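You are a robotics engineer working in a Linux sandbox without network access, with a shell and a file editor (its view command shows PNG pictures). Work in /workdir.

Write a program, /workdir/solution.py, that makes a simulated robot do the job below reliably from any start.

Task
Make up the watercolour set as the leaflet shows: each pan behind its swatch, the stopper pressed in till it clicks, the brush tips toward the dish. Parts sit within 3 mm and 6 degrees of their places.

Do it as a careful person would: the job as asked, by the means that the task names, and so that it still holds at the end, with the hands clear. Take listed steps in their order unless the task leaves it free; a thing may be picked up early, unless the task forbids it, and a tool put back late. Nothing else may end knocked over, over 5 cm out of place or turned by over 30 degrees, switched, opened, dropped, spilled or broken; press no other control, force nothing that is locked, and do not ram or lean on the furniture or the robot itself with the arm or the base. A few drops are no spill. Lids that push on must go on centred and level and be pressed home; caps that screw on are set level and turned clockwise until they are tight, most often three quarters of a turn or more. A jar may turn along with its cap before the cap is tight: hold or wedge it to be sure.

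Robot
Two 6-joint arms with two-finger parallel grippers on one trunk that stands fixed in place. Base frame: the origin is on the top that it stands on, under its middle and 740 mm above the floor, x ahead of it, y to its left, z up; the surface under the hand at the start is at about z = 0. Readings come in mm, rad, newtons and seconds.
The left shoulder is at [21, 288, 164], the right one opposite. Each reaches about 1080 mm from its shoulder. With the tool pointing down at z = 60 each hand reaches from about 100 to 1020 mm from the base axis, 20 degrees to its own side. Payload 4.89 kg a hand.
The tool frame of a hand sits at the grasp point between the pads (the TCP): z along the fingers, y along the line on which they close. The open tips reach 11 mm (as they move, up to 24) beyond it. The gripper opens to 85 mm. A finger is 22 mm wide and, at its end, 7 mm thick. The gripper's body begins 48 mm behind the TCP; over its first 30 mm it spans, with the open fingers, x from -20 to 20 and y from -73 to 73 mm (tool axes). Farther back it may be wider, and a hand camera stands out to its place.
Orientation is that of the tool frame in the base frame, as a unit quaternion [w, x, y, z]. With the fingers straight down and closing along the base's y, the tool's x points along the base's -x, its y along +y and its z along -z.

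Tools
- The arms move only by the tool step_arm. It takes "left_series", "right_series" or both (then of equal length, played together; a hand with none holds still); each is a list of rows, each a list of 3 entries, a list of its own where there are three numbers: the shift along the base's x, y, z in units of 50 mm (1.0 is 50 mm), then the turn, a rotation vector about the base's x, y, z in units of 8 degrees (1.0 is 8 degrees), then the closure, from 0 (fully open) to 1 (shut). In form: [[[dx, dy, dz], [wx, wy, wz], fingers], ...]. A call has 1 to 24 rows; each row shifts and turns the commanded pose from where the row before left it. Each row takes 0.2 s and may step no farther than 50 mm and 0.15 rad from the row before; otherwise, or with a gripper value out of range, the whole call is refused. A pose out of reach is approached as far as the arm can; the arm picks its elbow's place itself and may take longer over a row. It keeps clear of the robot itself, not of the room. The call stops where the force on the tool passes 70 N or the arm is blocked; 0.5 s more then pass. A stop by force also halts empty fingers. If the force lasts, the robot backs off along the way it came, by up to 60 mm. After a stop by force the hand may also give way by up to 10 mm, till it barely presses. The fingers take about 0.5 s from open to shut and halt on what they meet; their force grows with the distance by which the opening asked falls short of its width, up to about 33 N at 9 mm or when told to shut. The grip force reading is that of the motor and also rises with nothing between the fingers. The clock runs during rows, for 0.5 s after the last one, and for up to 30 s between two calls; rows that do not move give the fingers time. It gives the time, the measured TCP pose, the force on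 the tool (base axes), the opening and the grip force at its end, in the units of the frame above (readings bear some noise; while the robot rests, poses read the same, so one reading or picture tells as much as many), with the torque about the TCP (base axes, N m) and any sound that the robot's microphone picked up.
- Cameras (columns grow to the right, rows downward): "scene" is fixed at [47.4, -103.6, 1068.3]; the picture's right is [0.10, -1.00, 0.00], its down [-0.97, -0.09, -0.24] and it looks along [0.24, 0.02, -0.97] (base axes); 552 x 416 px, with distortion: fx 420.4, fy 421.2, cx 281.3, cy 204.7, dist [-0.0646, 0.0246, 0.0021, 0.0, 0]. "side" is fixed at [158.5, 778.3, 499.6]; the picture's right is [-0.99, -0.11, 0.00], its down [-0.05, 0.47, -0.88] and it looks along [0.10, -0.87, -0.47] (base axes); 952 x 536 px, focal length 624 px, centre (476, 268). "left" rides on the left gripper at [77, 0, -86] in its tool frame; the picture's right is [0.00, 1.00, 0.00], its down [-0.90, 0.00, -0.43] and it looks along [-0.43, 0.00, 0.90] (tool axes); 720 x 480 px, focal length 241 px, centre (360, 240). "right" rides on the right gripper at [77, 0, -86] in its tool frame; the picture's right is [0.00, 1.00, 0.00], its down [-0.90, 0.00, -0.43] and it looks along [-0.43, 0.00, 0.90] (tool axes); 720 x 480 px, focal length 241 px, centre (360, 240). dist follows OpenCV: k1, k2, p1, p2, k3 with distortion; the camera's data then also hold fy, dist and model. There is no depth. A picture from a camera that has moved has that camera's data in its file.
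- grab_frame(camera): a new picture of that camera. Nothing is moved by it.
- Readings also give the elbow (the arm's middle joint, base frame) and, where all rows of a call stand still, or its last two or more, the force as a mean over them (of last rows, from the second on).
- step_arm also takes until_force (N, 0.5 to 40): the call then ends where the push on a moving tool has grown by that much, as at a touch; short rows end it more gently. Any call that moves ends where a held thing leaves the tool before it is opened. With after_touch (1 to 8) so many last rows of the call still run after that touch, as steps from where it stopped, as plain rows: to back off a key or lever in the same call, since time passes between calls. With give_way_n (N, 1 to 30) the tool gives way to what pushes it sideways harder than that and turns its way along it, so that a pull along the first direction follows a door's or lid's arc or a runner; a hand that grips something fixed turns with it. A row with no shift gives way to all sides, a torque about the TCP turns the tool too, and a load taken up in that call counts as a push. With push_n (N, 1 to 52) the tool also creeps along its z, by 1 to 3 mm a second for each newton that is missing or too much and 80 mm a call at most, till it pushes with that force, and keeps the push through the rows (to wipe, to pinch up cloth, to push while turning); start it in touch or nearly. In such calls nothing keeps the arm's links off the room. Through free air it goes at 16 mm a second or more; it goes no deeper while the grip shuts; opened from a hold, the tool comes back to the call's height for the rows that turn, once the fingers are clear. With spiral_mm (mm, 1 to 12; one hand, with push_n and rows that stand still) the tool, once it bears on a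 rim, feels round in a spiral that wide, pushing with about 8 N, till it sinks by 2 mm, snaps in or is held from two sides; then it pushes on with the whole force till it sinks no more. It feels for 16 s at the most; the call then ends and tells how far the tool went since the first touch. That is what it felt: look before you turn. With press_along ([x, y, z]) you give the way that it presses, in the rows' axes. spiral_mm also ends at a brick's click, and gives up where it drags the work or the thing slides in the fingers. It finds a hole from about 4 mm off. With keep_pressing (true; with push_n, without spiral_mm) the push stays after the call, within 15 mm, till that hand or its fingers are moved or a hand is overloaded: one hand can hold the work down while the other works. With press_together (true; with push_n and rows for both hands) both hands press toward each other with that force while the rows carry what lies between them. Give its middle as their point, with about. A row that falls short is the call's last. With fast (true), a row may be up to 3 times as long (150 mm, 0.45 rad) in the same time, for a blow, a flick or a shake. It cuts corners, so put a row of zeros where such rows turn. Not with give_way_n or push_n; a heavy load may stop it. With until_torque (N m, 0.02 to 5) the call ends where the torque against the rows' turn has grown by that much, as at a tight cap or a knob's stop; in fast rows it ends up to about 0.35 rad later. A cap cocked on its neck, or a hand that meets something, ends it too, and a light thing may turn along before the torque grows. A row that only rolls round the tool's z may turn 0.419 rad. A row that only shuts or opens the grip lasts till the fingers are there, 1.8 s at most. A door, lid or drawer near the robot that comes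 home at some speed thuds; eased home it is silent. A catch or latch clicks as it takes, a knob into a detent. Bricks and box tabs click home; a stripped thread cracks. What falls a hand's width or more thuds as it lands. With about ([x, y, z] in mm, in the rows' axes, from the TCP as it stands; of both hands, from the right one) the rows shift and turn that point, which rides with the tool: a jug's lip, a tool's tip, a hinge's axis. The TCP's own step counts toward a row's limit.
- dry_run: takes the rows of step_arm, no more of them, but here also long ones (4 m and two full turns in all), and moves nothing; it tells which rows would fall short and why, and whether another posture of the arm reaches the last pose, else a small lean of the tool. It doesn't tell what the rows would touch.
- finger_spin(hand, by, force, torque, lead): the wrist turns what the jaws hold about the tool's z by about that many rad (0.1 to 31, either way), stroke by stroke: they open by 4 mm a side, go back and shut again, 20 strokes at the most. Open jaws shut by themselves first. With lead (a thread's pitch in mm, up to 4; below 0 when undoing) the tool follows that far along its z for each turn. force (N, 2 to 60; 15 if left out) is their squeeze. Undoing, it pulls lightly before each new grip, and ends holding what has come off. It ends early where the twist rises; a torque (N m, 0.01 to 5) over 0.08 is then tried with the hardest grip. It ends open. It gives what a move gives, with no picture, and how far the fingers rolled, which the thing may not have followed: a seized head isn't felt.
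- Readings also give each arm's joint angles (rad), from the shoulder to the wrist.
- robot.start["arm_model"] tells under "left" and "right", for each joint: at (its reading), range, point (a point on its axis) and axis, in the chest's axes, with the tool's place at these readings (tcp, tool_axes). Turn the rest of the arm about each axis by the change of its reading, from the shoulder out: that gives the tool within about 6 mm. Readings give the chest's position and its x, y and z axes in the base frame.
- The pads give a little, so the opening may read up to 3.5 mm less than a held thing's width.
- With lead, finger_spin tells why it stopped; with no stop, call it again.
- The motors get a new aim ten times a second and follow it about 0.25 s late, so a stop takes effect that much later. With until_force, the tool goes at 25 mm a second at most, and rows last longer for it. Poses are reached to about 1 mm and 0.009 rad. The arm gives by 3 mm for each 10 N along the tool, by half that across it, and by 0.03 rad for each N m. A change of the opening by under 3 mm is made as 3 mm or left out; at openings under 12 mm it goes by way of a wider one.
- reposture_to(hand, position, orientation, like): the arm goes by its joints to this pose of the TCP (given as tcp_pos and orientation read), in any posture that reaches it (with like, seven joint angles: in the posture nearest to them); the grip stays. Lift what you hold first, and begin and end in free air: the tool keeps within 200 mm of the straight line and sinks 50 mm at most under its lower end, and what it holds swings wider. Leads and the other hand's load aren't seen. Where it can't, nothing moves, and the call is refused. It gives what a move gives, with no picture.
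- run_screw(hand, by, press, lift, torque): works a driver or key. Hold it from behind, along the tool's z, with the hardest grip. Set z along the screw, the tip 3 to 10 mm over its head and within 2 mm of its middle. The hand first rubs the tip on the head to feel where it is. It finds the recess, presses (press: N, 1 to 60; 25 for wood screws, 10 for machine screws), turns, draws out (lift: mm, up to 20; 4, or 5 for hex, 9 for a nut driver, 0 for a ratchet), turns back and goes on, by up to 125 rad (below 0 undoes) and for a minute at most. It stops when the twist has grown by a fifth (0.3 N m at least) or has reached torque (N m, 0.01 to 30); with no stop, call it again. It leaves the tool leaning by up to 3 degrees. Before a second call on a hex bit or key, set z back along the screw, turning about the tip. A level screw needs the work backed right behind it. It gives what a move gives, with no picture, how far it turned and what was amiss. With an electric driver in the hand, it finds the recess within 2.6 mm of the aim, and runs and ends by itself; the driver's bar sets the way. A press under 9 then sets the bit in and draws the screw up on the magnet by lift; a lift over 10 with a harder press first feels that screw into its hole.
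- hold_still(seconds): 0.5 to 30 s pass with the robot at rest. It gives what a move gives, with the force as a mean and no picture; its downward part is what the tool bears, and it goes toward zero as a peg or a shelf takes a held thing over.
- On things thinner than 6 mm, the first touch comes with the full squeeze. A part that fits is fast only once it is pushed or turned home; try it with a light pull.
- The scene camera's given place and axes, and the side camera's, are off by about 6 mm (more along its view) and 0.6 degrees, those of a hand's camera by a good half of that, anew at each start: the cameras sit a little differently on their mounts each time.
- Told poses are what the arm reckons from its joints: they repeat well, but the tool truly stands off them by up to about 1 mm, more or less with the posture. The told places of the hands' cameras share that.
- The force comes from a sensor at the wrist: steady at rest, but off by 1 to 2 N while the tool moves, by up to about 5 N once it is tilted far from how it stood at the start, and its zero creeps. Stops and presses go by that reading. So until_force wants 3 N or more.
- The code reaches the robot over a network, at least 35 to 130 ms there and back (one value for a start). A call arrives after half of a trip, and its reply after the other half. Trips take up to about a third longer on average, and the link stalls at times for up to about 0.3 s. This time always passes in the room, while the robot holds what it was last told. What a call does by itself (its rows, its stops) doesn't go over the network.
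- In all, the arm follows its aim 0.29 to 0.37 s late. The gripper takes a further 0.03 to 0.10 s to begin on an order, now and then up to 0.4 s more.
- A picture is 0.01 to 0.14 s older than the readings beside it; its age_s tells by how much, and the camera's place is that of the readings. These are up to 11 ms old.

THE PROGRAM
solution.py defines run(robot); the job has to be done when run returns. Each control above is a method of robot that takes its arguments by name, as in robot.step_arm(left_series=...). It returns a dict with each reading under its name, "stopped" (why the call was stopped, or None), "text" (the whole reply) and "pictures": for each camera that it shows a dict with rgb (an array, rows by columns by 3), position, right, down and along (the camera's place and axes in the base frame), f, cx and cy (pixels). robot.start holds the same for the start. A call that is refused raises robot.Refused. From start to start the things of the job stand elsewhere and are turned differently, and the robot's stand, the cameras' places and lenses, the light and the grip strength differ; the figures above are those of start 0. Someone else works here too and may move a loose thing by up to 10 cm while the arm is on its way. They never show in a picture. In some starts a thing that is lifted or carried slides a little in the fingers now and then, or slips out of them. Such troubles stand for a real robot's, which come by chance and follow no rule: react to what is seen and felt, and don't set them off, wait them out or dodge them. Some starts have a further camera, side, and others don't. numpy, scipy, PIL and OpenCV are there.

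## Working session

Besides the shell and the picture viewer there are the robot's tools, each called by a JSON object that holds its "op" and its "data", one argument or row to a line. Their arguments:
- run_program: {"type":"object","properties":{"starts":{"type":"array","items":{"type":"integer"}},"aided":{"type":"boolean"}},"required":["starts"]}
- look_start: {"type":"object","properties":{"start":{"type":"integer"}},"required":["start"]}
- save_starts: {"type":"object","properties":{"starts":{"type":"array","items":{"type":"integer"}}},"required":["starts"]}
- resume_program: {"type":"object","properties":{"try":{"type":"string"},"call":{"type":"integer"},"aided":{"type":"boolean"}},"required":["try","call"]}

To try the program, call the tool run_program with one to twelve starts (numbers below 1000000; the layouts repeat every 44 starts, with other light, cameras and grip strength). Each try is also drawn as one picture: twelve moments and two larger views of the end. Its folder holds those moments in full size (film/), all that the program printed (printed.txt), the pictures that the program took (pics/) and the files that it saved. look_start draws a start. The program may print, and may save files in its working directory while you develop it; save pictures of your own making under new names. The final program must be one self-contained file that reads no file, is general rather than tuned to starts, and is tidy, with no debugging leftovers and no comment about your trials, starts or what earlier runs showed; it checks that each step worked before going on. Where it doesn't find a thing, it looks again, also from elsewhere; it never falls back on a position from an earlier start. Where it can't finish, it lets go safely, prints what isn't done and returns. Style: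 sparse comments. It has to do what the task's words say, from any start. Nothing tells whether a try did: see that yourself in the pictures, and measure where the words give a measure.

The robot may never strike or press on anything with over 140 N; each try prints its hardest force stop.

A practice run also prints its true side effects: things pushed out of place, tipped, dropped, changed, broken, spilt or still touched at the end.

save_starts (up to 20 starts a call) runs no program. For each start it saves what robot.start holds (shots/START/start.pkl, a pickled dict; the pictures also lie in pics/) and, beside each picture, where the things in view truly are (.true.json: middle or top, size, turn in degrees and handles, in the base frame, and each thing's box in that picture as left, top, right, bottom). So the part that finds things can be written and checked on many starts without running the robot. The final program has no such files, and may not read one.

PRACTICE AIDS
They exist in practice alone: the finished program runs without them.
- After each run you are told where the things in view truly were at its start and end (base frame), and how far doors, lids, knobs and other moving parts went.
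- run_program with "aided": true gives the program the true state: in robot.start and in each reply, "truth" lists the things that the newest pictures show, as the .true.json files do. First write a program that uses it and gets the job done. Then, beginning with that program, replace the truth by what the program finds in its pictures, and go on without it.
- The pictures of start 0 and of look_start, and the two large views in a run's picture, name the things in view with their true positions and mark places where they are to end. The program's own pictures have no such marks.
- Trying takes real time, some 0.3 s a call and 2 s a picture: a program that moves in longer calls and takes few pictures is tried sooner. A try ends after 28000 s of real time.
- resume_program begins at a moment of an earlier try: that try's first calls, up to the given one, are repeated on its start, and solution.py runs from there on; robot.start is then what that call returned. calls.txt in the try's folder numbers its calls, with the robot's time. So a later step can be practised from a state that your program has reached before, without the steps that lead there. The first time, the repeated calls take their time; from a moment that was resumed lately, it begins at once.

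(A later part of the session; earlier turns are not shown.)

{"op": "run_program", "data": {
  "starts": [32,33,34,35,36,37,38,39,40,41,42,43]
}}

```text
start 32: the program ran to its end; ended at 594 s after 498 calls; force stops 0; side effects: none; picture: runs/021_start32/film.png
truly, at the start (base frame, mm): yellow paint pan middle [224.0, 107.0, 8.0], turned -85.0 degrees; orange paint pan middle [342.0, 216.0, 8.0], turned -116.0 degrees; red paint pan middle [447.0, 321.0, 8.0], turned -103.0 degrees; pink paint pan middle [294.0, 283.0, 8.0], turned -73.0 degrees; purple paint pan middle [434.0, 215.0, 8.0], turned -78.0 degrees; blue paint pan middle [297.0, 397.0, 8.0], turned -116.0 degrees; teal paint pan middle [327.0, 345.0, 8.0], turned -178.0 degrees; green paint pan middle [429.0, 263.0, 8.0], turned -74.0 degrees; beige paint pan middle [186.0, 264.0, 8.0], turned -88.0 degrees; brown paint pan middle [381.0, 418.0, 8.0], turned -89.0 degrees; grey paint pan middle [257.0, 225.0, 8.0], turned -105.0 degrees; black paint pan middle [362.0, 285.0, 8.0], turned -110.0 degrees; mixing dish middle [330.0, -177.0, 9.0], turned -91.0 degrees; water pot middle [193.0, 161.0, 21.0], turned -42.0 degrees; brush rest middle [220.0, -25.0, 12.0], turned 42.0 degrees; small cane brush middle [443.0, -202.0, 24.0], turned -90.0 degrees
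truly, at the end (base frame, mm): yellow paint pan middle [418.0, 159.0, 20.0], turned -91.0 degrees; orange paint pan middle [418.0, 132.0, 20.0], turned -90.0 degrees; red paint pan middle [418.0, 104.0, 20.0], turned -91.0 degrees; pink paint pan middle [418.0, 77.0, 20.0], turned -90.0 degrees; purple paint pan middle [419.0, 51.0, 20.0], turned -90.0 degrees; blue paint pan middle [419.0, 23.0, 20.0], turned 90.0 degrees; teal paint pan middle [367.0, 158.0, 20.0], turned -90.0 degrees; green paint pan middle [366.0, 131.0, 20.0], turned 90.0 degrees; beige paint pan middle [367.0, 104.0, 20.0], turned -90.0 degrees; brown paint pan middle [367.0, 77.0, 20.0], turned -90.0 degrees; grey paint pan middle [367.0, 51.0, 20.0], turned -90.0 degrees; black paint pan middle [366.0, 24.0, 20.0], turned 90.0 degrees; mixing dish middle [315.0, -37.0, 21.0], turned 155.0 degrees; water pot middle [403.0, -37.0, 33.0], turned -71.0 degrees; brush rest middle [302.0, 138.0, 24.0], turned 91.0 degrees; small cane brush middle [317.0, 85.0, 36.0], turned -90.0 degrees
The set is made up.

start 33: the program ran to its end; ended at 587 s after 499 calls; force stops 0; side effects: none; picture: runs/021_start33/film.png
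truly, at the start (base frame, mm): yellow paint pan middle [356.0, 216.0, 8.0], turned 27.0 degrees; orange paint pan middle [196.0, 146.0, 8.0], turned 43.0 degrees; red paint pan middle [490.0, 264.0, 8.0], turned -88.0 degrees; pink paint pan middle [476.0, 415.0, 8.0], turned -98.0 degrees; purple paint pan middle [429.0, 235.0, 8.0], turned -117.0 degrees; blue paint pan middle [348.0, 377.0, 8.0], turned -92.0 degrees; teal paint pan middle [354.0, 336.0, 8.0], turned -100.0 degrees; green paint pan middle [432.0, 311.0, 8.0], turned -109.0 degrees; beige paint pan middle [166.0, 283.0, 8.0], turned -79.0 degrees; brown paint pan middle [500.0, 366.0, 8.0], turned 82.0 degrees; grey paint pan middle [245.0, 263.0, 8.0], turned -61.0 degrees; black paint pan middle [302.0, 224.0, 8.0], turned -85.0 degrees; mixing dish middle [254.0, -274.0, 9.0], turned -100.0 degrees; water pot middle [180.0, -251.0, 21.0], turned 166.0 degrees; brush rest middle [317.0, -139.0, 12.0], turned -35.0 degrees; small cane brush middle [443.0, -202.0, 24.0], turned -90.0 degrees
truly, at the end (base frame, mm): yellow paint pan middle [418.0, 158.0, 20.0], turned 91.0 degrees; orange paint pan middle [418.0, 131.0, 20.0], turned 90.0 degrees; red paint pan middle [419.0, 105.0, 20.0], turned 91.0 degrees; pink paint pan middle [419.0, 77.0, 20.0], turned -91.0 degrees; purple paint pan middle [419.0, 51.0, 20.0], turned 90.0 degrees; blue paint pan middle [419.0, 24.0, 20.0], turned 90.0 degrees; teal paint pan middle [366.0, 159.0, 20.0], turned -90.0 degrees; green paint pan middle [367.0, 131.0, 20.0], turned -90.0 degrees; beige paint pan middle [366.0, 105.0, 20.0], turned -89.0 degrees; brown paint pan middle [366.0, 77.0, 20.0], turned 90.0 degrees; grey paint pan middle [367.0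, 50.0, 20.0], turned -90.0 degrees; black paint pan middle [367.0, 23.0, 20.0], turned -89.0 degrees; mixing dish middle [315.0, -38.0, 21.0], turned 135.0 degrees; water pot middle [403.0, -37.0, 33.0], turned -168.0 degrees; brush rest middle [302.0, 138.0, 24.0], turned 91.0 degrees; small cane brush middle [316.0, 86.0, 36.0], turned -90.0 degrees
The set is made up.

start 34: the program ran to its end; ended at 568 s after 468 calls; force stops 0; side effects: none; picture: runs/021_start34/film.png
truly, at the start (base frame, mm): yellow paint pan middle [335.0, 176.0, 8.0], turned -99.0 degrees; orange paint pan middle [193.0, 189.0, 8.0], turned 10.0 degrees; red paint pan middle [463.0, 276.0, 8.0], turned -71.0 degrees; pink paint pan middle [264.0, 232.0, 8.0], turned -76.0 degrees; purple paint pan middle [490.0, 164.0, 8.0], turned -92.0 degrees; blue paint pan middle [278.0, 332.0, 8.0], turned 94.0 degrees; teal paint pan middle [400.0, 275.0, 8.0], turned -88.0 degrees; green paint pan middle [429.0, 204.0, 8.0], turned -109.0 degrees; beige paint pan middle [247.0, 280.0, 8.0], turned -112.0 degrees; brown paint pan middle [490.0, 232.0, 8.0], turned -84.0 degrees; grey paint pan middle [194.0, 126.0, 8.0], turned -120.0 degrees; black paint pan middle [336.0, 274.0, 8.0], turned -94.0 degrees; mixing dish middle [331.0, -237.0, 9.0], turned -80.0 degrees; water pot middle [152.0, 1.0, 21.0], turned 19.0 degrees; brush rest middle [489.0, -124.0, 12.0], turned 151.0 degrees; small cane brush middle [443.0, -252.0, 24.0], turned -90.0 degrees
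truly, at the end (base frame, mm): yellow paint pan middle [419.0, 109.0, 20.0], turned -90.0 degrees; orange paint pan middle [419.0, 81.0, 20.0], turned 91.0 degrees; red paint pan middle [419.0, 54.0, 20.0], turned 90.0 degrees; pink paint pan middle [419.0, 27.0, 20.0], turned -90.0 degrees; purple paint pan middle [419.0, 0.0, 20.0], turned -89.0 degrees; blue paint pan middle [419.0, -27.0, 20.0], turned 90.0 degrees; teal paint pan middle [367.0, 108.0, 20.0], turned 89.0 degrees; green paint pan middle [367.0, 81.0, 20.0], turned -90.0 degrees; beige paint pan middle [367.0, 54.0, 20.0], turned -90.0 degrees; brown paint pan middle [367.0, 27.0, 20.0], turned -90.0 degrees; grey paint pan middle [367.0, 0.0, 20.0], turned -90.0 degrees; black paint pan middle [367.0, -27.0, 20.0], turned 90.0 degrees; mixing dish middle [315.0, -88.0, 21.0], turned 159.0 degrees; water pot middle [404.0, -87.0, 33.0], turned 76.0 degrees; brush rest middle [302.0, 26.0, 24.0], turned -89.0 degrees; small cane brush middle [287.0, 35.0, 36.0], turned -90.0 degrees
The set is made up.

start 35: the program ran to its end; ended at 705 s after 610 calls; force stops 0; side effects: none; picture: runs/021_start35/film.png
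truly, at the start (base frame, mm): yellow paint pan middle [290.0, 218.0, 8.0], turned -87.0 degrees; orange paint pan middle [133.0, 182.0, 8.0], turned -67.0 degrees; red paint pan middle [382.0, 346.0, 8.0], turned -94.0 degrees; pink paint pan middle [184.0, 416.0, 8.0], turned -87.0 degrees; purple paint pan middle [380.0, 218.0, 8.0], turned -89.0 degrees; blue paint pan middle [275.0, 431.0, 8.0], turned -116.0 degrees; teal paint pan middle [248.0, 292.0, 8.0], turned -77.0 degrees; green paint pan middle [358.0, 278.0, 8.0], turned -77.0 degrees; beige paint pan middle [308.0, 352.0, 8.0], turned -116.0 degrees; brown paint pan middle [354.0, 436.0, 8.0], turned -73.0 degrees; grey paint pan middle [193.0, 230.0, 8.0], turned -71.0 degrees; black paint pan middle [301.0, 278.0, 8.0], turned -115.0 degrees; mixing dish middle [292.0, -173.0, 9.0], turned -174.0 degrees; water pot middle [208.0, -163.0, 21.0], turned 50.0 degrees; brush rest middle [120.0, 19.0, 12.0], turned 70.0 degrees; small cane brush middle [393.0, -202.0, 24.0], turned -90.0 degrees
truly, at the end (base frame, mm): yellow paint pan middle [369.0, 158.0, 20.0], turned 90.0 degrees; orange paint pan middle [369.0, 130.0, 20.0], turned 90.0 degrees; red paint pan middle [369.0, 104.0, 20.0], turned -90.0 degrees; pink paint pan middle [370.0, 76.0, 20.0], turned -90.0 degrees; purple paint pan middle [369.0, 49.0, 20.0], turned -90.0 degrees; blue paint pan middle [369.0, 22.0, 20.0], turned -90.0 degrees; teal paint pan middle [317.0, 157.0, 20.0], turned 90.0 degrees; green paint pan middle [317.0, 130.0, 20.0], turned 91.0 degrees; beige paint pan middle [317.0, 103.0, 20.0], turned -90.0 degrees; brown paint pan middle [317.0, 77.0, 20.0], turned -90.0 degrees; grey paint pan middle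 [317.0, 49.0, 20.0], turned -91.0 degrees; black paint pan middle [317.0, 23.0, 20.0], turned 91.0 degrees; mixing dish middle [265.0, -38.0, 21.0], turned 127.0 degrees; water pot middle [354.0, -38.0, 33.0], turned 80.0 degrees; brush rest middle [252.0, 137.0, 24.0], turned 90.0 degrees; small cane brush middle [267.0, 85.0, 36.0], turned -90.0 degrees
pot: the pot is not where it was
The set is made up.

start 36: the program ran to its end; ended at 631 s after 528 calls; force stops 0; side effects: none; picture: runs/021_start36/film.png
truly, at the start (base frame, mm): yellow paint pan middle [308.0, 222.0, 8.0], turned -97.0 degrees; orange paint pan middle [232.0, 274.0, 8.0], turned -82.0 degrees; red paint pan middle [456.0, 347.0, 8.0], turned -70.0 degrees; pink paint pan middle [176.0, 309.0, 8.0], turned -73.0 degrees; purple paint pan middle [358.0, 208.0, 8.0], turned -86.0 degrees; blue paint pan middle [257.0, 421.0, 8.0], turned -2.0 degrees; teal paint pan middle [382.0, 324.0, 8.0], turned -101.0 degrees; green paint pan middle [375.0, 283.0, 8.0], turned -97.0 degrees; beige paint pan middle [271.0, 334.0, 8.0], turned -80.0 degrees; brown paint pan middle [324.0, 373.0, 8.0], turned 166.0 degrees; grey paint pan middle [128.0, 209.0, 8.0], turned -114.0 degrees; black paint pan middle [233.0, 225.0, 8.0], turned -72.0 degrees; mixing dish middle [224.0, -253.0, 9.0], turned -95.0 degrees; water pot middle [208.0, -334.0, 21.0], turned -60.0 degrees; brush rest middle [388.0, -368.0, 12.0], turned 93.0 degrees; small cane brush middle [393.0, -202.0, 24.0], turned -90.0 degrees
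truly, at the end (base frame, mm): yellow paint pan middle [368.0, 159.0, 20.0], turned -90.0 degrees; orange paint pan middle [368.0, 131.0, 20.0], turned 90.0 degrees; red paint pan middle [368.0, 105.0, 20.0], turned 90.0 degrees; pink paint pan middle [368.0, 77.0, 20.0], turned -90.0 degrees; purple paint pan middle [369.0, 50.0, 20.0], turned -90.0 degrees; blue paint pan middle [369.0, 23.0, 20.0], turned 91.0 degrees; teal paint pan middle [317.0, 158.0, 20.0], turned -90.0 degrees; green paint pan middle [317.0, 131.0, 20.0], turned -89.0 degrees; beige paint pan middle [317.0, 104.0, 20.0], turned -89.0 degrees; brown paint pan middle [317.0, 78.0, 20.0], turned 90.0 degrees; grey paint pan middle [317.0, 50.0, 20.0], turned -90.0 degrees; black paint pan middle [317.0, 23.0, 20.0], turned -89.0 degrees; mixing dish middle [265.0, -38.0, 21.0], turned -95.0 degrees; water pot middle [353.0, -37.0, 33.0], turned -3.0 degrees; brush rest middle [252.0, 138.0, 24.0], turned 90.0 degrees; small cane brush middle [267.0, 85.0, 36.0], turned -90.0 degrees
left rest: the left rest is not where it was
The set is made up.

start 37: the program ran to its end; ended at 591 s after 482 calls; force stops 0; side effects: none; picture: runs/021_start37/film.png
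truly, at the start (base frame, mm): yellow paint pan middle [336.0, 166.0, 8.0], turned -101.0 degrees; orange paint pan middle [186.0, 102.0, 8.0], turned -103.0 degrees; red paint pan middle [412.0, 294.0, 8.0], turned 95.0 degrees; pink paint pan middle [479.0, 260.0, 8.0], turned -112.0 degrees; purple paint pan middle [434.0, 179.0, 8.0], turned -102.0 degrees; blue paint pan middle [232.0, 378.0, 8.0], turned -160.0 degrees; teal paint pan middle [361.0, 314.0, 8.0], turned -111.0 degrees; green paint pan middle [422.0, 248.0, 8.0], turned -98.0 degrees; beige paint pan middle [213.0, 185.0, 8.0], turned -72.0 degrees; brown paint pan middle [469.0, 372.0, 8.0], turned -96.0 degrees; grey paint pan middle [271.0, 231.0, 8.0], turned 12.0 degrees; black paint pan middle [352.0, 267.0, 8.0], turned -64.0 degrees; mixing dish middle [269.0, -268.0, 9.0], turned 67.0 degrees; water pot middle [442.0, -377.0, 21.0], turned 29.0 degrees; brush rest middle [568.0, -239.0, 12.0], turned 83.0 degrees; small cane brush middle [443.0, -252.0, 24.0], turned -90.0 degrees
truly, at the end (base frame, mm): yellow paint pan middle [419.0, 108.0, 20.0], turned -90.0 degrees; orange paint pan middle [419.0, 81.0, 20.0], turned -90.0 degrees; red paint pan middle [419.0, 54.0, 20.0], turned -90.0 degrees; pink paint pan middle [419.0, 27.0, 20.0], turned -90.0 degrees; purple paint pan middle [419.0, 0.0, 20.0], turned -90.0 degrees; blue paint pan middle [419.0, -27.0, 20.0], turned -89.0 degrees; teal paint pan middle [367.0, 108.0, 20.0], turned -90.0 degrees; green paint pan middle [367.0, 81.0, 20.0], turned -90.0 degrees; beige paint pan middle [367.0, 54.0, 20.0], turned 90.0 degrees; brown paint pan middle [367.0, 27.0, 20.0], turned -91.0 degrees; grey paint pan middle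 [367.0, 0.0, 20.0], turned -90.0 degrees; black paint pan middle [367.0, -26.0, 20.0], turned -90.0 degrees; mixing dish middle [315.0, -88.0, 21.0], turned -58.0 degrees; water pot middle [403.0, -87.0, 33.0], turned 27.0 degrees; brush rest middle [302.0, 89.0, 24.0], turned 90.0 degrees; small cane brush middle [317.0, 35.0, 36.0], turned -90.0 degrees
The set is made up.

start 38: the program ran to its end; ended at 615 s after 530 calls; force stops 0; side effects: none; picture: runs/021_start38/film.png
truly, at the start (base frame, mm): yellow paint pan middle [304.0, 209.0, 8.0], turned -96.0 degrees; orange paint pan middle [163.0, 282.0, 8.0], turned -90.0 degrees; red paint pan middle [447.0, 239.0, 8.0], turned 122.0 degrees; pink paint pan middle [264.0, 449.0, 8.0], turned -31.0 degrees; purple paint pan middle [358.0, 227.0, 8.0], turned 46.0 degrees; blue paint pan middle [239.0, 270.0, 8.0], turned -99.0 degrees; teal paint pan middle [255.0, 376.0, 8.0], turned -87.0 degrees; green paint pan middle [353.0, 331.0, 8.0], turned -97.0 degrees; beige paint pan middle [156.0, 209.0, 8.0], turned -105.0 degrees; brown paint pan middle [272.0, 319.0, 8.0], turned -91.0 degrees; grey paint pan middle [100.0, 170.0, 8.0], turned -118.0 degrees; black paint pan middle [307.0, 248.0, 8.0], turned -87.0 degrees; mixing dish middle [90.0, -191.0, 9.0], turned 17.0 degrees; water pot middle [446.0, 121.0, 21.0], turned 123.0 degrees; brush rest middle [111.0, 65.0, 12.0], turned -122.0 degrees; small cane brush middle [393.0, -202.0, 24.0], turned -90.0 degrees
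truly, at the end (base frame, mm): yellow paint pan middle [368.0, 159.0, 20.0], turned -90.0 degrees; orange paint pan middle [368.0, 132.0, 20.0], turned -90.0 degrees; red paint pan middle [369.0, 105.0, 20.0], turned -90.0 degrees; pink paint pan middle [369.0, 78.0, 20.0], turned -90.0 degrees; purple paint pan middle [369.0, 51.0, 20.0], turned -90.0 degrees; blue paint pan middle [369.0, 24.0, 20.0], turned -89.0 degrees; teal paint pan middle [316.0, 159.0, 20.0], turned -90.0 degrees; green paint pan middle [317.0, 132.0, 20.0], turned -90.0 degrees; beige paint pan middle [317.0, 105.0, 20.0], turned -89.0 degrees; brown paint pan middle [317.0, 78.0, 20.0], turned -90.0 degrees; grey paint pan middle [317.0, 51.0, 20.0], turned -90.0 degrees; black paint pan middle [317.0, 24.0, 20.0], turned -89.0 degrees; mixing dish middle [265.0, -37.0, 21.0], turned -10.0 degrees; water pot middle [353.0, -37.0, 33.0], turned 94.0 degrees; brush rest middle [252.0, 77.0, 24.0], turned -89.0 degrees; small cane brush middle [268.0, 86.0, 36.0], turned -89.0 degrees
stopper: the stopper is not where it was
The set is made up.

start 39: the program ran to its end; ended at 631 s after 532 calls; force stops 0; side effects: none; picture: runs/021_start39/film.png
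truly, at the start (base frame, mm): yellow paint pan middle [246.0, 186.0, 8.0], turned -94.0 degrees; orange paint pan middle [371.0, 164.0, 8.0], turned -104.0 degrees; red paint pan middle [496.0, 237.0, 8.0], turned -80.0 degrees; pink paint pan middle [239.0, 356.0, 8.0], turned -92.0 degrees; purple paint pan middle [487.0, 163.0, 8.0], turned -70.0 degrees; blue paint pan middle [345.0, 347.0, 8.0], turned -48.0 degrees; teal paint pan middle [337.0, 283.0, 8.0], turned -88.0 degrees; green paint pan middle [503.0, 119.0, 8.0], turned -72.0 degrees; beige paint pan middle [171.0, 153.0, 8.0], turned -126.0 degrees; brown paint pan middle [556.0, 300.0, 8.0], turned 60.0 degrees; grey paint pan middle [164.0, 78.0, 8.0], turned -9.0 degrees; black paint pan middle [229.0, 121.0, 8.0], turned -89.0 degrees; mixing dish middle [339.0, -219.0, 9.0], turned -111.0 degrees; water pot middle [209.0, -175.0, 21.0], turned 167.0 degrees; brush rest middle [496.0, -75.0, 12.0], turned -57.0 degrees; small cane brush middle [443.0, -252.0, 24.0], turned -90.0 degrees
truly, at the end (base frame, mm): yellow paint pan middle [419.0, 108.0, 20.0], turned 91.0 degrees; orange paint pan middle [419.0, 81.0, 20.0], turned 89.0 degrees; red paint pan middle [419.0, 54.0, 20.0], turned 90.0 degrees; pink paint pan middle [419.0, 27.0, 20.0], turned -90.0 degrees; purple paint pan middle [419.0, 0.0, 20.0], turned -90.0 degrees; blue paint pan middle [419.0, -27.0, 20.0], turned -90.0 degrees; teal paint pan middle [368.0, 108.0, 20.0], turned 90.0 degrees; green paint pan middle [368.0, 82.0, 20.0], turned 90.0 degrees; beige paint pan middle [368.0, 54.0, 20.0], turned 90.0 degrees; brown paint pan middle [367.0, 27.0, 20.0], turned 90.0 degrees; grey paint pan middle [368.0,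 0.0, 20.0], turned -91.0 degrees; black paint pan middle [368.0, -27.0, 20.0], turned -90.0 degrees; mixing dish middle [315.0, -87.0, 21.0], turned 129.0 degrees; water pot middle [404.0, -88.0, 33.0], turned -167.0 degrees; brush rest middle [302.0, 88.0, 24.0], turned 90.0 degrees; small cane brush middle [287.0, 34.0, 36.0], turned -90.0 degrees
The set is made up.

start 40: the program ran to its end; ended at 578 s after 478 calls; force stops 0; side effects: none; picture: runs/021_start40/film.png
truly, at the start (base frame, mm): yellow paint pan middle [353.0, 194.0, 8.0], turned -91.0 degrees; orange paint pan middle [232.0, 232.0, 8.0], turned -62.0 degrees; red paint pan middle [407.0, 290.0, 8.0], turned -97.0 degrees; pink paint pan middle [398.0, 381.0, 8.0], turned -103.0 degrees; purple paint pan middle [409.0, 180.0, 8.0], turned -99.0 degrees; blue paint pan middle [182.0, 238.0, 8.0], turned -81.0 degrees; teal paint pan middle [356.0, 293.0, 8.0], turned -76.0 degrees; green paint pan middle [403.0, 242.0, 8.0], turned -28.0 degrees; beige paint pan middle [178.0, 286.0, 8.0], turned -93.0 degrees; brown paint pan middle [461.0, 344.0, 8.0], turned -94.0 degrees; grey paint pan middle [214.0, 91.0, 8.0], turned 102.0 degrees; black paint pan middle [301.0, 208.0, 8.0], turned -87.0 degrees; mixing dish middle [172.0, -235.0, 9.0], turned -121.0 degrees; water pot middle [363.0, -244.0, 21.0], turned 133.0 degrees; brush rest middle [176.0, -93.0, 12.0], turned -120.0 degrees; small cane brush middle [443.0, -252.0, 24.0], turned -90.0 degrees
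truly, at the end (base frame, mm): yellow paint pan middle [419.0, 108.0, 20.0], turned -90.0 degrees; orange paint pan middle [419.0, 81.0, 20.0], turned 89.0 degrees; red paint pan middle [419.0, 54.0, 20.0], turned -90.0 degrees; pink paint pan middle [419.0, 27.0, 20.0], turned -90.0 degrees; purple paint pan middle [419.0, 1.0, 20.0], turned -90.0 degrees; blue paint pan middle [419.0, -27.0, 20.0], turned -90.0 degrees; teal paint pan middle [367.0, 108.0, 20.0], turned 89.0 degrees; green paint pan middle [367.0, 81.0, 20.0], turned 90.0 degrees; beige paint pan middle [367.0, 54.0, 20.0], turned -90.0 degrees; brown paint pan middle [367.0, 27.0, 20.0], turned -90.0 degrees; grey paint pan middle [367.0, 0.0, 20.0], turned 90.0 degrees; black paint pan middle [367.0, -27.0, 20.0], turned -90.0 degrees; mixing dish middle [314.0, -87.0, 21.0], turned 89.0 degrees; water pot middle [403.0, -88.0, 33.0], turned 77.0 degrees; brush rest middle [302.0, 26.0, 24.0], turned -89.0 degrees; small cane brush middle [287.0, 35.0, 36.0], turned -90.0 degrees
The set is made up.

start 41: the program ran to its end; ended at 2763 s after 1638 calls; force stops 8, the hardest at 94 N; side effects: mould soot was pushed out of place; mould die1 was pushed out of place; mould die3 was pushed out of place; mould nut2 was pushed out of place; mould red was pushed out of place; mould die2 was pushed out of place; picture: runs/021_start41/film.png
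truly, at the start (base frame, mm): yellow paint pan middle [171.0, 126.0, 8.0], turned -69.0 degrees; orange paint pan middle [165.0, 238.0, 8.0], turned -115.0 degrees; red paint pan middle [354.0, 339.0, 8.0], turned -91.0 degrees; pink paint pan middle [282.0, 432.0, 8.0], turned -83.0 degrees; purple paint pan middle [383.0, 209.0, 8.0], turned -72.0 degrees; blue paint pan middle [221.0, 275.0, 8.0], turned 95.0 degrees; teal paint pan middle [181.0, 194.0, 8.0], turned -82.0 degrees; green paint pan middle [299.0, 228.0, 8.0], turned -79.0 degrees; beige paint pan middle [291.0, 323.0, 8.0], turned -80.0 degrees; brown paint pan middle [332.0, 384.0, 8.0], turned -97.0 degrees; grey paint pan middle [245.0, 219.0, 8.0], turned -102.0 degrees; black paint pan middle [320.0, 274.0, 8.0], turned -92.0 degrees; mixing dish middle [300.0, -188.0, 9.0], turned 10.0 degrees; water pot middle [164.0, 46.0, 21.0], turned 96.0 degrees; brush rest middle [164.0, -204.0, 12.0], turned -179.0 degrees; small cane brush middle [393.0, -202.0, 24.0], turned -90.0 degrees
truly, at the end (base frame, mm): yellow paint pan middle [194.0, 105.0, 20.0], turned 128.0 degrees; orange paint pan middle [210.0, 83.0, 20.0], turned -52.0 degrees; red paint pan middle [424.0, 703.0, 8.0], turned -113.0 degrees; pink paint pan middle [364.0, 729.0, 8.0], turned -114.0 degrees; purple paint pan middle [260.0, 19.0, 20.0], turned -52.0 degrees; blue paint pan middle [141.0, 391.0, 8.0], turned 162.0 degrees; teal paint pan middle [153.0, 73.0, 20.0], turned -52.0 degrees; green paint pan middle [168.0, 51.0, 20.0], turned -52.0 degrees; beige paint pan middle [186.0, 30.0, 22.0], turned -52.0 degrees; brown paint pan middle [394.0, 716.0, 8.0], turned -113.0 degrees; grey paint pan middle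 [219.0, -13.0, 20.0], turned -53.0 degrees; black paint pan middle [235.0, -34.0, 20.0], turned -52.0 degrees; mixing dish middle [232.0, -115.0, 21.0], turned -13.0 degrees; water pot middle [67.0, -18.0, 21.0], turned 4.0 degrees; brush rest middle [113.0, 17.0, 24.0], turned 128.0 degrees; small cane brush middle [159.0, -15.0, 36.0], turned -52.0 degrees
One view left out: stopped in row 8 (left hand): the force on the tool passed its limit at 70 N (the readings are from after the stop); the commanded pose is now the measured one
One view left out: stopped in row 4 (left hand): the force on the tool passed its limit at 70 N (the readings are from after the stop); the commanded pose is now the measured one
One view left out: stopped in row 3 (left hand): the force on the tool passed its limit at 70 N (the readings are from after the stop); the commanded pose is now the measured one
One view left out: stopped in row 4 (left hand): the force on the tool passed its limit at 70 N (the readings are from after the stop); the commanded pose is now the measured one
One view left out: stopped in row 4 (left hand): the force on the tool passed its limit at 94 N (the readings are from after the stop); the commanded pose is now the measured one
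orange pan: stopped in row 9 (left hand): the force on the tool passed its limit at 70 N (the readings are from after the stop); the commanded pose is now the measured one
One view left out: stopped in row 24 (left hand): the force on the tool passed its limit at 81 N (the readings are from after the stop); the commanded pose is now the measured one
One view left out: stopped in row 5 (left hand): the force on the tool passed its limit at 70 N (the readings are from after the stop); the commanded pose is now the measured one
red pan: the red pan was not found
pink pan: the pink pan was not found
purple pan: the purple pan does not go into its place
purple pan: the purple pan does not go into its place
blue pan: there is no way to grip the blue pan
blue pan: there is no way to grip the blue pan
blue pan: there is no way to grip the blue pan
blue pan: there is no way to grip the blue pan
blue pan: there is no way to grip the blue pan
blue pan: there is no way to grip the blue pan
blue pan: there is no way to grip the blue pan
blue pan: there is no way to grip the blue pan
blue pan: there is no way to grip the blue pan
blue pan: there is no way to grip the blue pan
blue pan: there is no way to grip the blue pan
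blue pan: there is no way to grip the blue pan
green pan: the green pan is not where it was
brown pan: the brown pan was not found
pot: there is no way to grip the pot
pot: the pot was not found
red pan: the red pan was not found
pink pan: the pink pan is not where it was
pink pan: the pink pan was not found
Not done: red pan, pink pan, blue pan, brown pan, pot, stopper.

start 42: the program ran to its end; ended at 554 s after 466 calls; force stops 0; side effects: none; picture: runs/021_start42/film.png
truly, at the start (base frame, mm): yellow paint pan middle [346.0, 178.0, 8.0], turned -89.0 degrees; orange paint pan middle [177.0, 149.0, 8.0], turned -90.0 degrees; red paint pan middle [514.0, 249.0, 8.0], turned -106.0 degrees; pink paint pan middle [347.0, 353.0, 8.0], turned 53.0 degrees; purple paint pan middle [487.0, 130.0, 8.0], turned -112.0 degrees; blue paint pan middle [180.0, 209.0, 8.0], turned -78.0 degrees; teal paint pan middle [463.0, 178.0, 8.0], turned -115.0 degrees; green paint pan middle [450.0, 228.0, 8.0], turned -125.0 degrees; beige paint pan middle [372.0, 275.0, 8.0], turned -59.0 degrees; brown paint pan middle [408.0, 374.0, 8.0], turned 103.0 degrees; grey paint pan middle [245.0, 169.0, 8.0], turned -87.0 degrees; black paint pan middle [248.0, 254.0, 8.0], turned -121.0 degrees; mixing dish middle [254.0, -318.0, 9.0], turned -81.0 degrees; water pot middle [500.0, -68.0, 21.0], turned -8.0 degrees; brush rest middle [149.0, -18.0, 12.0], turned 145.0 degrees; small cane brush middle [443.0, -252.0, 24.0], turned -90.0 degrees
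truly, at the end (base frame, mm): yellow paint pan middle [419.0, 108.0, 20.0], turned -90.0 degrees; orange paint pan middle [419.0, 81.0, 20.0], turned 90.0 degrees; red paint pan middle [419.0, 54.0, 20.0], turned -90.0 degrees; pink paint pan middle [419.0, 27.0, 20.0], turned 90.0 degrees; purple paint pan middle [419.0, 0.0, 20.0], turned 90.0 degrees; blue paint pan middle [419.0, -27.0, 20.0], turned -90.0 degrees; teal paint pan middle [367.0, 108.0, 20.0], turned -90.0 degrees; green paint pan middle [367.0, 81.0, 20.0], turned -90.0 degrees; beige paint pan middle [367.0, 54.0, 20.0], turned 90.0 degrees; brown paint pan middle [367.0, 27.0, 20.0], turned 90.0 degrees; grey paint pan middle [367.0, 0.0, 20.0], turned -90.0 degrees; black paint pan middle [367.0, -27.0, 20.0], turned 90.0 degrees; mixing dish middle [315.0, -88.0, 21.0], turned 129.0 degrees; water pot middle [403.0, -88.0, 33.0], turned -67.0 degrees; brush rest middle [302.0, 26.0, 24.0], turned -90.0 degrees; small cane brush middle [317.0, 34.0, 36.0], turned -90.0 degrees
The set is made up.

start 43: the program ran to its end; ended at 595 s after 509 calls; force stops 0; side effects: none; picture: runs/021_start43/film.png
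truly, at the start (base frame, mm): yellow paint pan middle [230.0, 113.0, 8.0], turned -93.0 degrees; orange paint pan middle [359.0, 190.0, 8.0], turned -96.0 degrees; red paint pan middle [507.0, 264.0, 8.0], turned -98.0 degrees; pink paint pan middle [257.0, 231.0, 8.0], turned -87.0 degrees; purple paint pan middle [489.0, 97.0, 8.0], turned -66.0 degrees; blue paint pan middle [158.0, 247.0, 8.0], turned 49.0 degrees; teal paint pan middle [433.0, 296.0, 8.0], turned -91.0 degrees; green paint pan middle [377.0, 278.0, 8.0], turned -179.0 degrees; beige paint pan middle [298.0, 303.0, 8.0], turned -112.0 degrees; brown paint pan middle [475.0, 198.0, 8.0], turned -65.0 degrees; grey paint pan middle [177.0, 106.0, 8.0], turned -110.0 degrees; black paint pan middle [307.0, 240.0, 8.0], turned -123.0 degrees; mixing dish middle [201.0, -212.0, 9.0], turned -109.0 degrees; water pot middle [79.0, -167.0, 21.0], turned -63.0 degrees; brush rest middle [585.0, -277.0, 12.0], turned -79.0 degrees; small cane brush middle [443.0, -252.0, 24.0], turned -90.0 degrees
truly, at the end (base frame, mm): yellow paint pan middle [418.0, 108.0, 20.0], turned -90.0 degrees; orange paint pan middle [419.0, 80.0, 20.0], turned 90.0 degrees; red paint pan middle [419.0, 54.0, 20.0], turned -89.0 degrees; pink paint pan middle [418.0, 27.0, 20.0], turned -90.0 degrees; purple paint pan middle [419.0, 0.0, 20.0], turned -90.0 degrees; blue paint pan middle [419.0, -27.0, 20.0], turned -90.0 degrees; teal paint pan middle [366.0, 108.0, 20.0], turned -90.0 degrees; green paint pan middle [366.0, 80.0, 20.0], turned -90.0 degrees; beige paint pan middle [367.0, 54.0, 20.0], turned -90.0 degrees; brown paint pan middle [367.0, 26.0, 20.0], turned -89.0 degrees; grey paint pan middle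 [366.0, 0.0, 20.0], turned -90.0 degrees; black paint pan middle [367.0, -27.0, 20.0], turned 90.0 degrees; mixing dish middle [315.0, -88.0, 21.0], turned 130.0 degrees; water pot middle [403.0, -88.0, 33.0], turned -55.0 degrees; brush rest middle [302.0, 88.0, 24.0], turned 90.0 degrees; small cane brush middle [318.0, 35.0, 36.0], turned -90.0 degrees
yellow pan: the yellow pan is not where it was
The set is made up.
```

View /workdir/runs/021_start41/film.png

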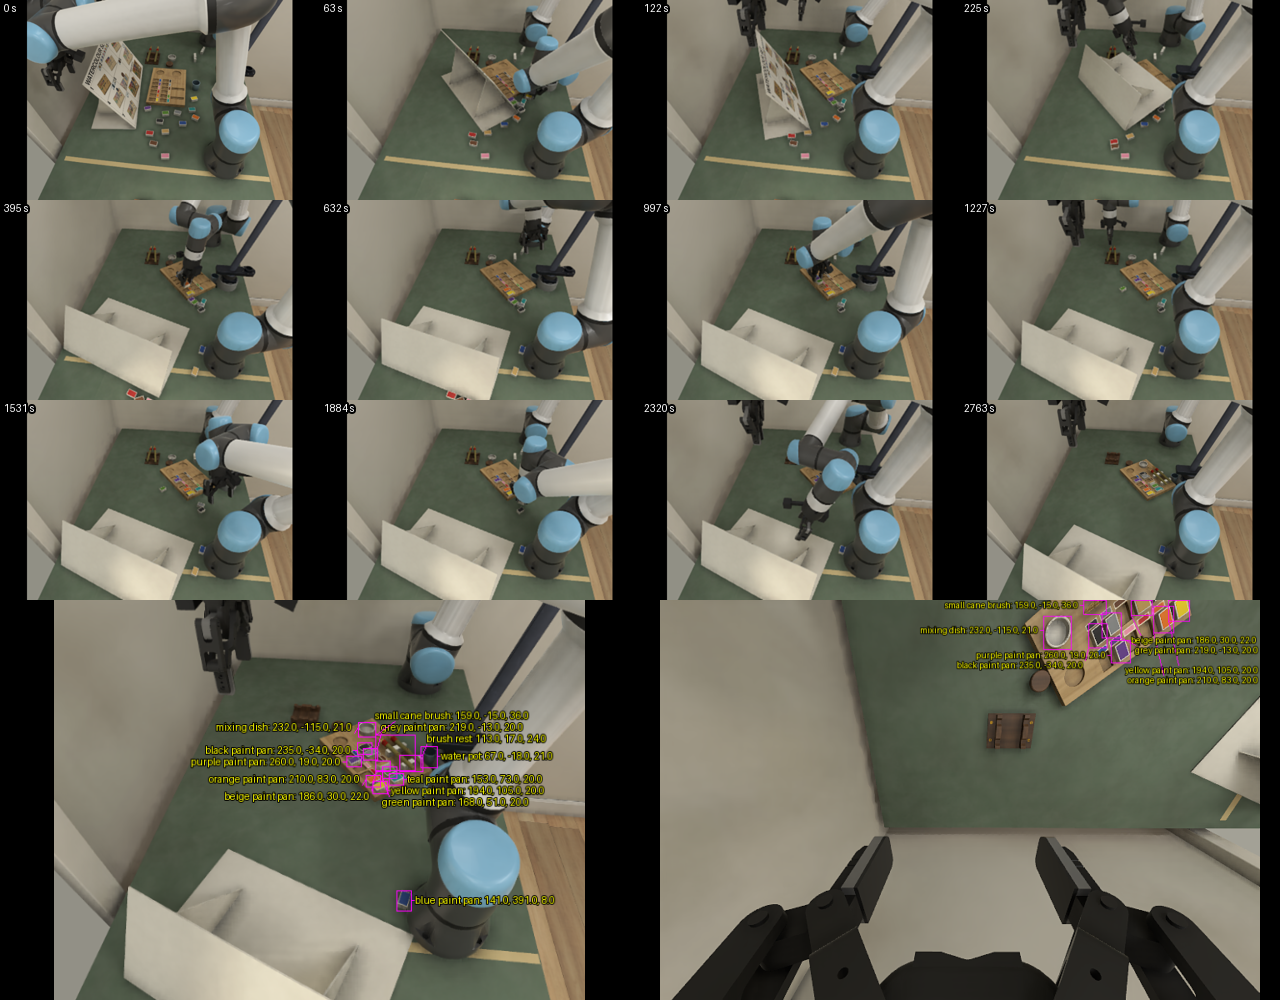

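```bash
cd /workdir && head -70 runs/021_start41/calls.txt | cut -c1-220; ls runs/021_start41/pics | grep png | head -30; ls runs/021_start41/film
```

```text
1 0.1 s dry_run
2 2.5 s step_arm
3 2.6 s dry_run
4 3.5 s step_arm
5 5.9 s step_arm
6 6.0 s dry_run
7 7.7 s step_arm
8 7.8 s grab_frame
9 7.9 s dry_run
10 9.2 s step_arm
11 9.3 s dry_run
12 10.4 s step_arm
13 10.5 s dry_run
14 11.8 s step_arm
15 11.8 s dry_run
16 13.2 s step_arm
17 13.3 s dry_run
18 15.5 s step_arm
19 15.6 s dry_run
20 17.7 s step_arm
21 17.8 s grab_frame
22 17.9 s dry_run
23 20.3 s step_arm
24 20.3 s grab_frame
25 20.4 s dry_run
26 21.4 s step_arm
27 23.6 s step_arm
28 24.9 s step_arm
29 25.0 s grab_frame
30 25.1 s dry_run
31 27.2 s step_arm
32 27.3 s grab_frame
33 27.4 s dry_run
34 30.1 s step_arm
35 30.2 s grab_frame
36 30.3 s dry_run
37 34.7 s step_arm
38 34.8 s grab_frame
39 49.2 s dry_run
40 52.1 s step_arm
41 52.3 s dry_run
42 52.4 s dry_run
43 57.9 s step_arm
44 58.0 s grab_frame
45 59.0 s step_arm
46 60.8 s step_arm
47 61.7 s step_arm
48 63.3 s step_arm
49 63.3 s grab_frame
50 64.8 s step_arm
51 64.9 s dry_run
52 65.8 s step_arm
53 71.4 s step_arm
54 77.0 s step_arm
55 78.7 s step_arm
56 79.9 s step_arm
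57 79.9 s grab_frame
58 81.0 s step_arm
59 82.0 s step_arm
60 83.5 s step_arm
61 83.6 s grab_frame
62 84.6 s step_arm
63 85.6 s step_arm
64 86.5 s step_arm
65 87.5 s step_arm
66 89.5 s step_arm
67 91.2 s step_arm
68 93.2 s step_arm
69 93.3 s grab_frame
70 93.5 s dry_run
000_left.png
000_right.png
000_scene.png
000_side.png
009_left.png
024_right.png
027_right.png
033_right.png
036_right.png
040_right.png
043_right.png
051_left.png
057_left.png
067_left.png
072_left.png
081_left.png
085_left.png
088_left.png
091_left.png
095_left.png
098_left.png
1004_left.png
1010_left.png
1016_left.png
1023_left.png
1026_left.png
1029_left.png
102_left.png
1032_left.png
1035_left.png
00_0s.png
01_63s.png
02_122s.png
03_225s.png
04_395s.png
05_632s.png
06_997s.png
07_1227s.png
08_1531s.png
09_1884s.png
10_2320s.png
11_2763s.png
```

{"op": "save_starts", "data": {
  "starts": [41,32,33,34,35,36,37,38,39,40,42,43,85,129,173,217]
}}

```text
shots/41: start.pkl, pics/000_scene.true.json, pics/000_right.true.json, pics/000_left.true.json, pics/000_side.true.json
shots/32: start.pkl, pics/000_scene.true.json, pics/000_right.true.json, pics/000_left.true.json, pics/000_side.true.json
shots/33: start.pkl, pics/000_scene.true.json, pics/000_right.true.json, pics/000_left.true.json, pics/000_side.true.json
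shots/34: start.pkl, pics/000_scene.true.json, pics/000_right.true.json, pics/000_left.true.json, pics/000_side.true.json
shots/35: start.pkl, pics/000_scene.true.json, pics/000_right.true.json, pics/000_left.true.json, pics/000_side.true.json
shots/36: start.pkl, pics/000_scene.true.json, pics/000_right.true.json, pics/000_left.true.json, pics/000_side.true.json
shots/37: start.pkl, pics/000_scene.true.json, pics/000_right.true.json, pics/000_left.true.json, pics/000_side.true.json
shots/38: start.pkl, pics/000_scene.true.json, pics/000_right.true.json, pics/000_left.true.json, pics/000_side.true.json
shots/39: start.pkl, pics/000_scene.true.json, pics/000_right.true.json, pics/000_left.true.json, pics/000_side.true.json
shots/40: start.pkl, pics/000_scene.true.json, pics/000_right.true.json, pics/000_left.true.json, pics/000_side.true.json
shots/42: start.pkl, pics/000_scene.true.json, pics/000_right.true.json, pics/000_left.true.json, pics/000_side.true.json
shots/43: start.pkl, pics/000_scene.true.json, pics/000_right.true.json, pics/000_left.true.json, pics/000_side.true.json
shots/85: start.pkl, pics/000_scene.true.json, pics/000_right.true.json, pics/000_left.true.json, pics/000_side.true.json
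shots/129: start.pkl, pics/000_scene.true.json, pics/000_right.true.json, pics/000_left.true.json, pics/000_side.true.json
shots/173: start.pkl, pics/000_scene.true.json, pics/000_right.true.json, pics/000_left.true.json, pics/000_side.true.json
shots/217: start.pkl, pics/000_scene.true.json, pics/000_right.true.json, pics/000_left.true.json, pics/000_side.true.json
```

```bash
cd /workdir && python - <<'E'
import cv2,numpy as np
d='runs/021_start41/'
def R(f,s=(720,480)): return cv2.resize(cv2.imread(d+f),s)
cv2.imwrite('v/a.png',np.vstack([np.hstack([R('pics/000_scene.png'),R('pics/000_left.png')]),np.hstack([R('pics/000_side.png'),R('pics/009_left.png')])]))
E
```

```text
(no output)
```

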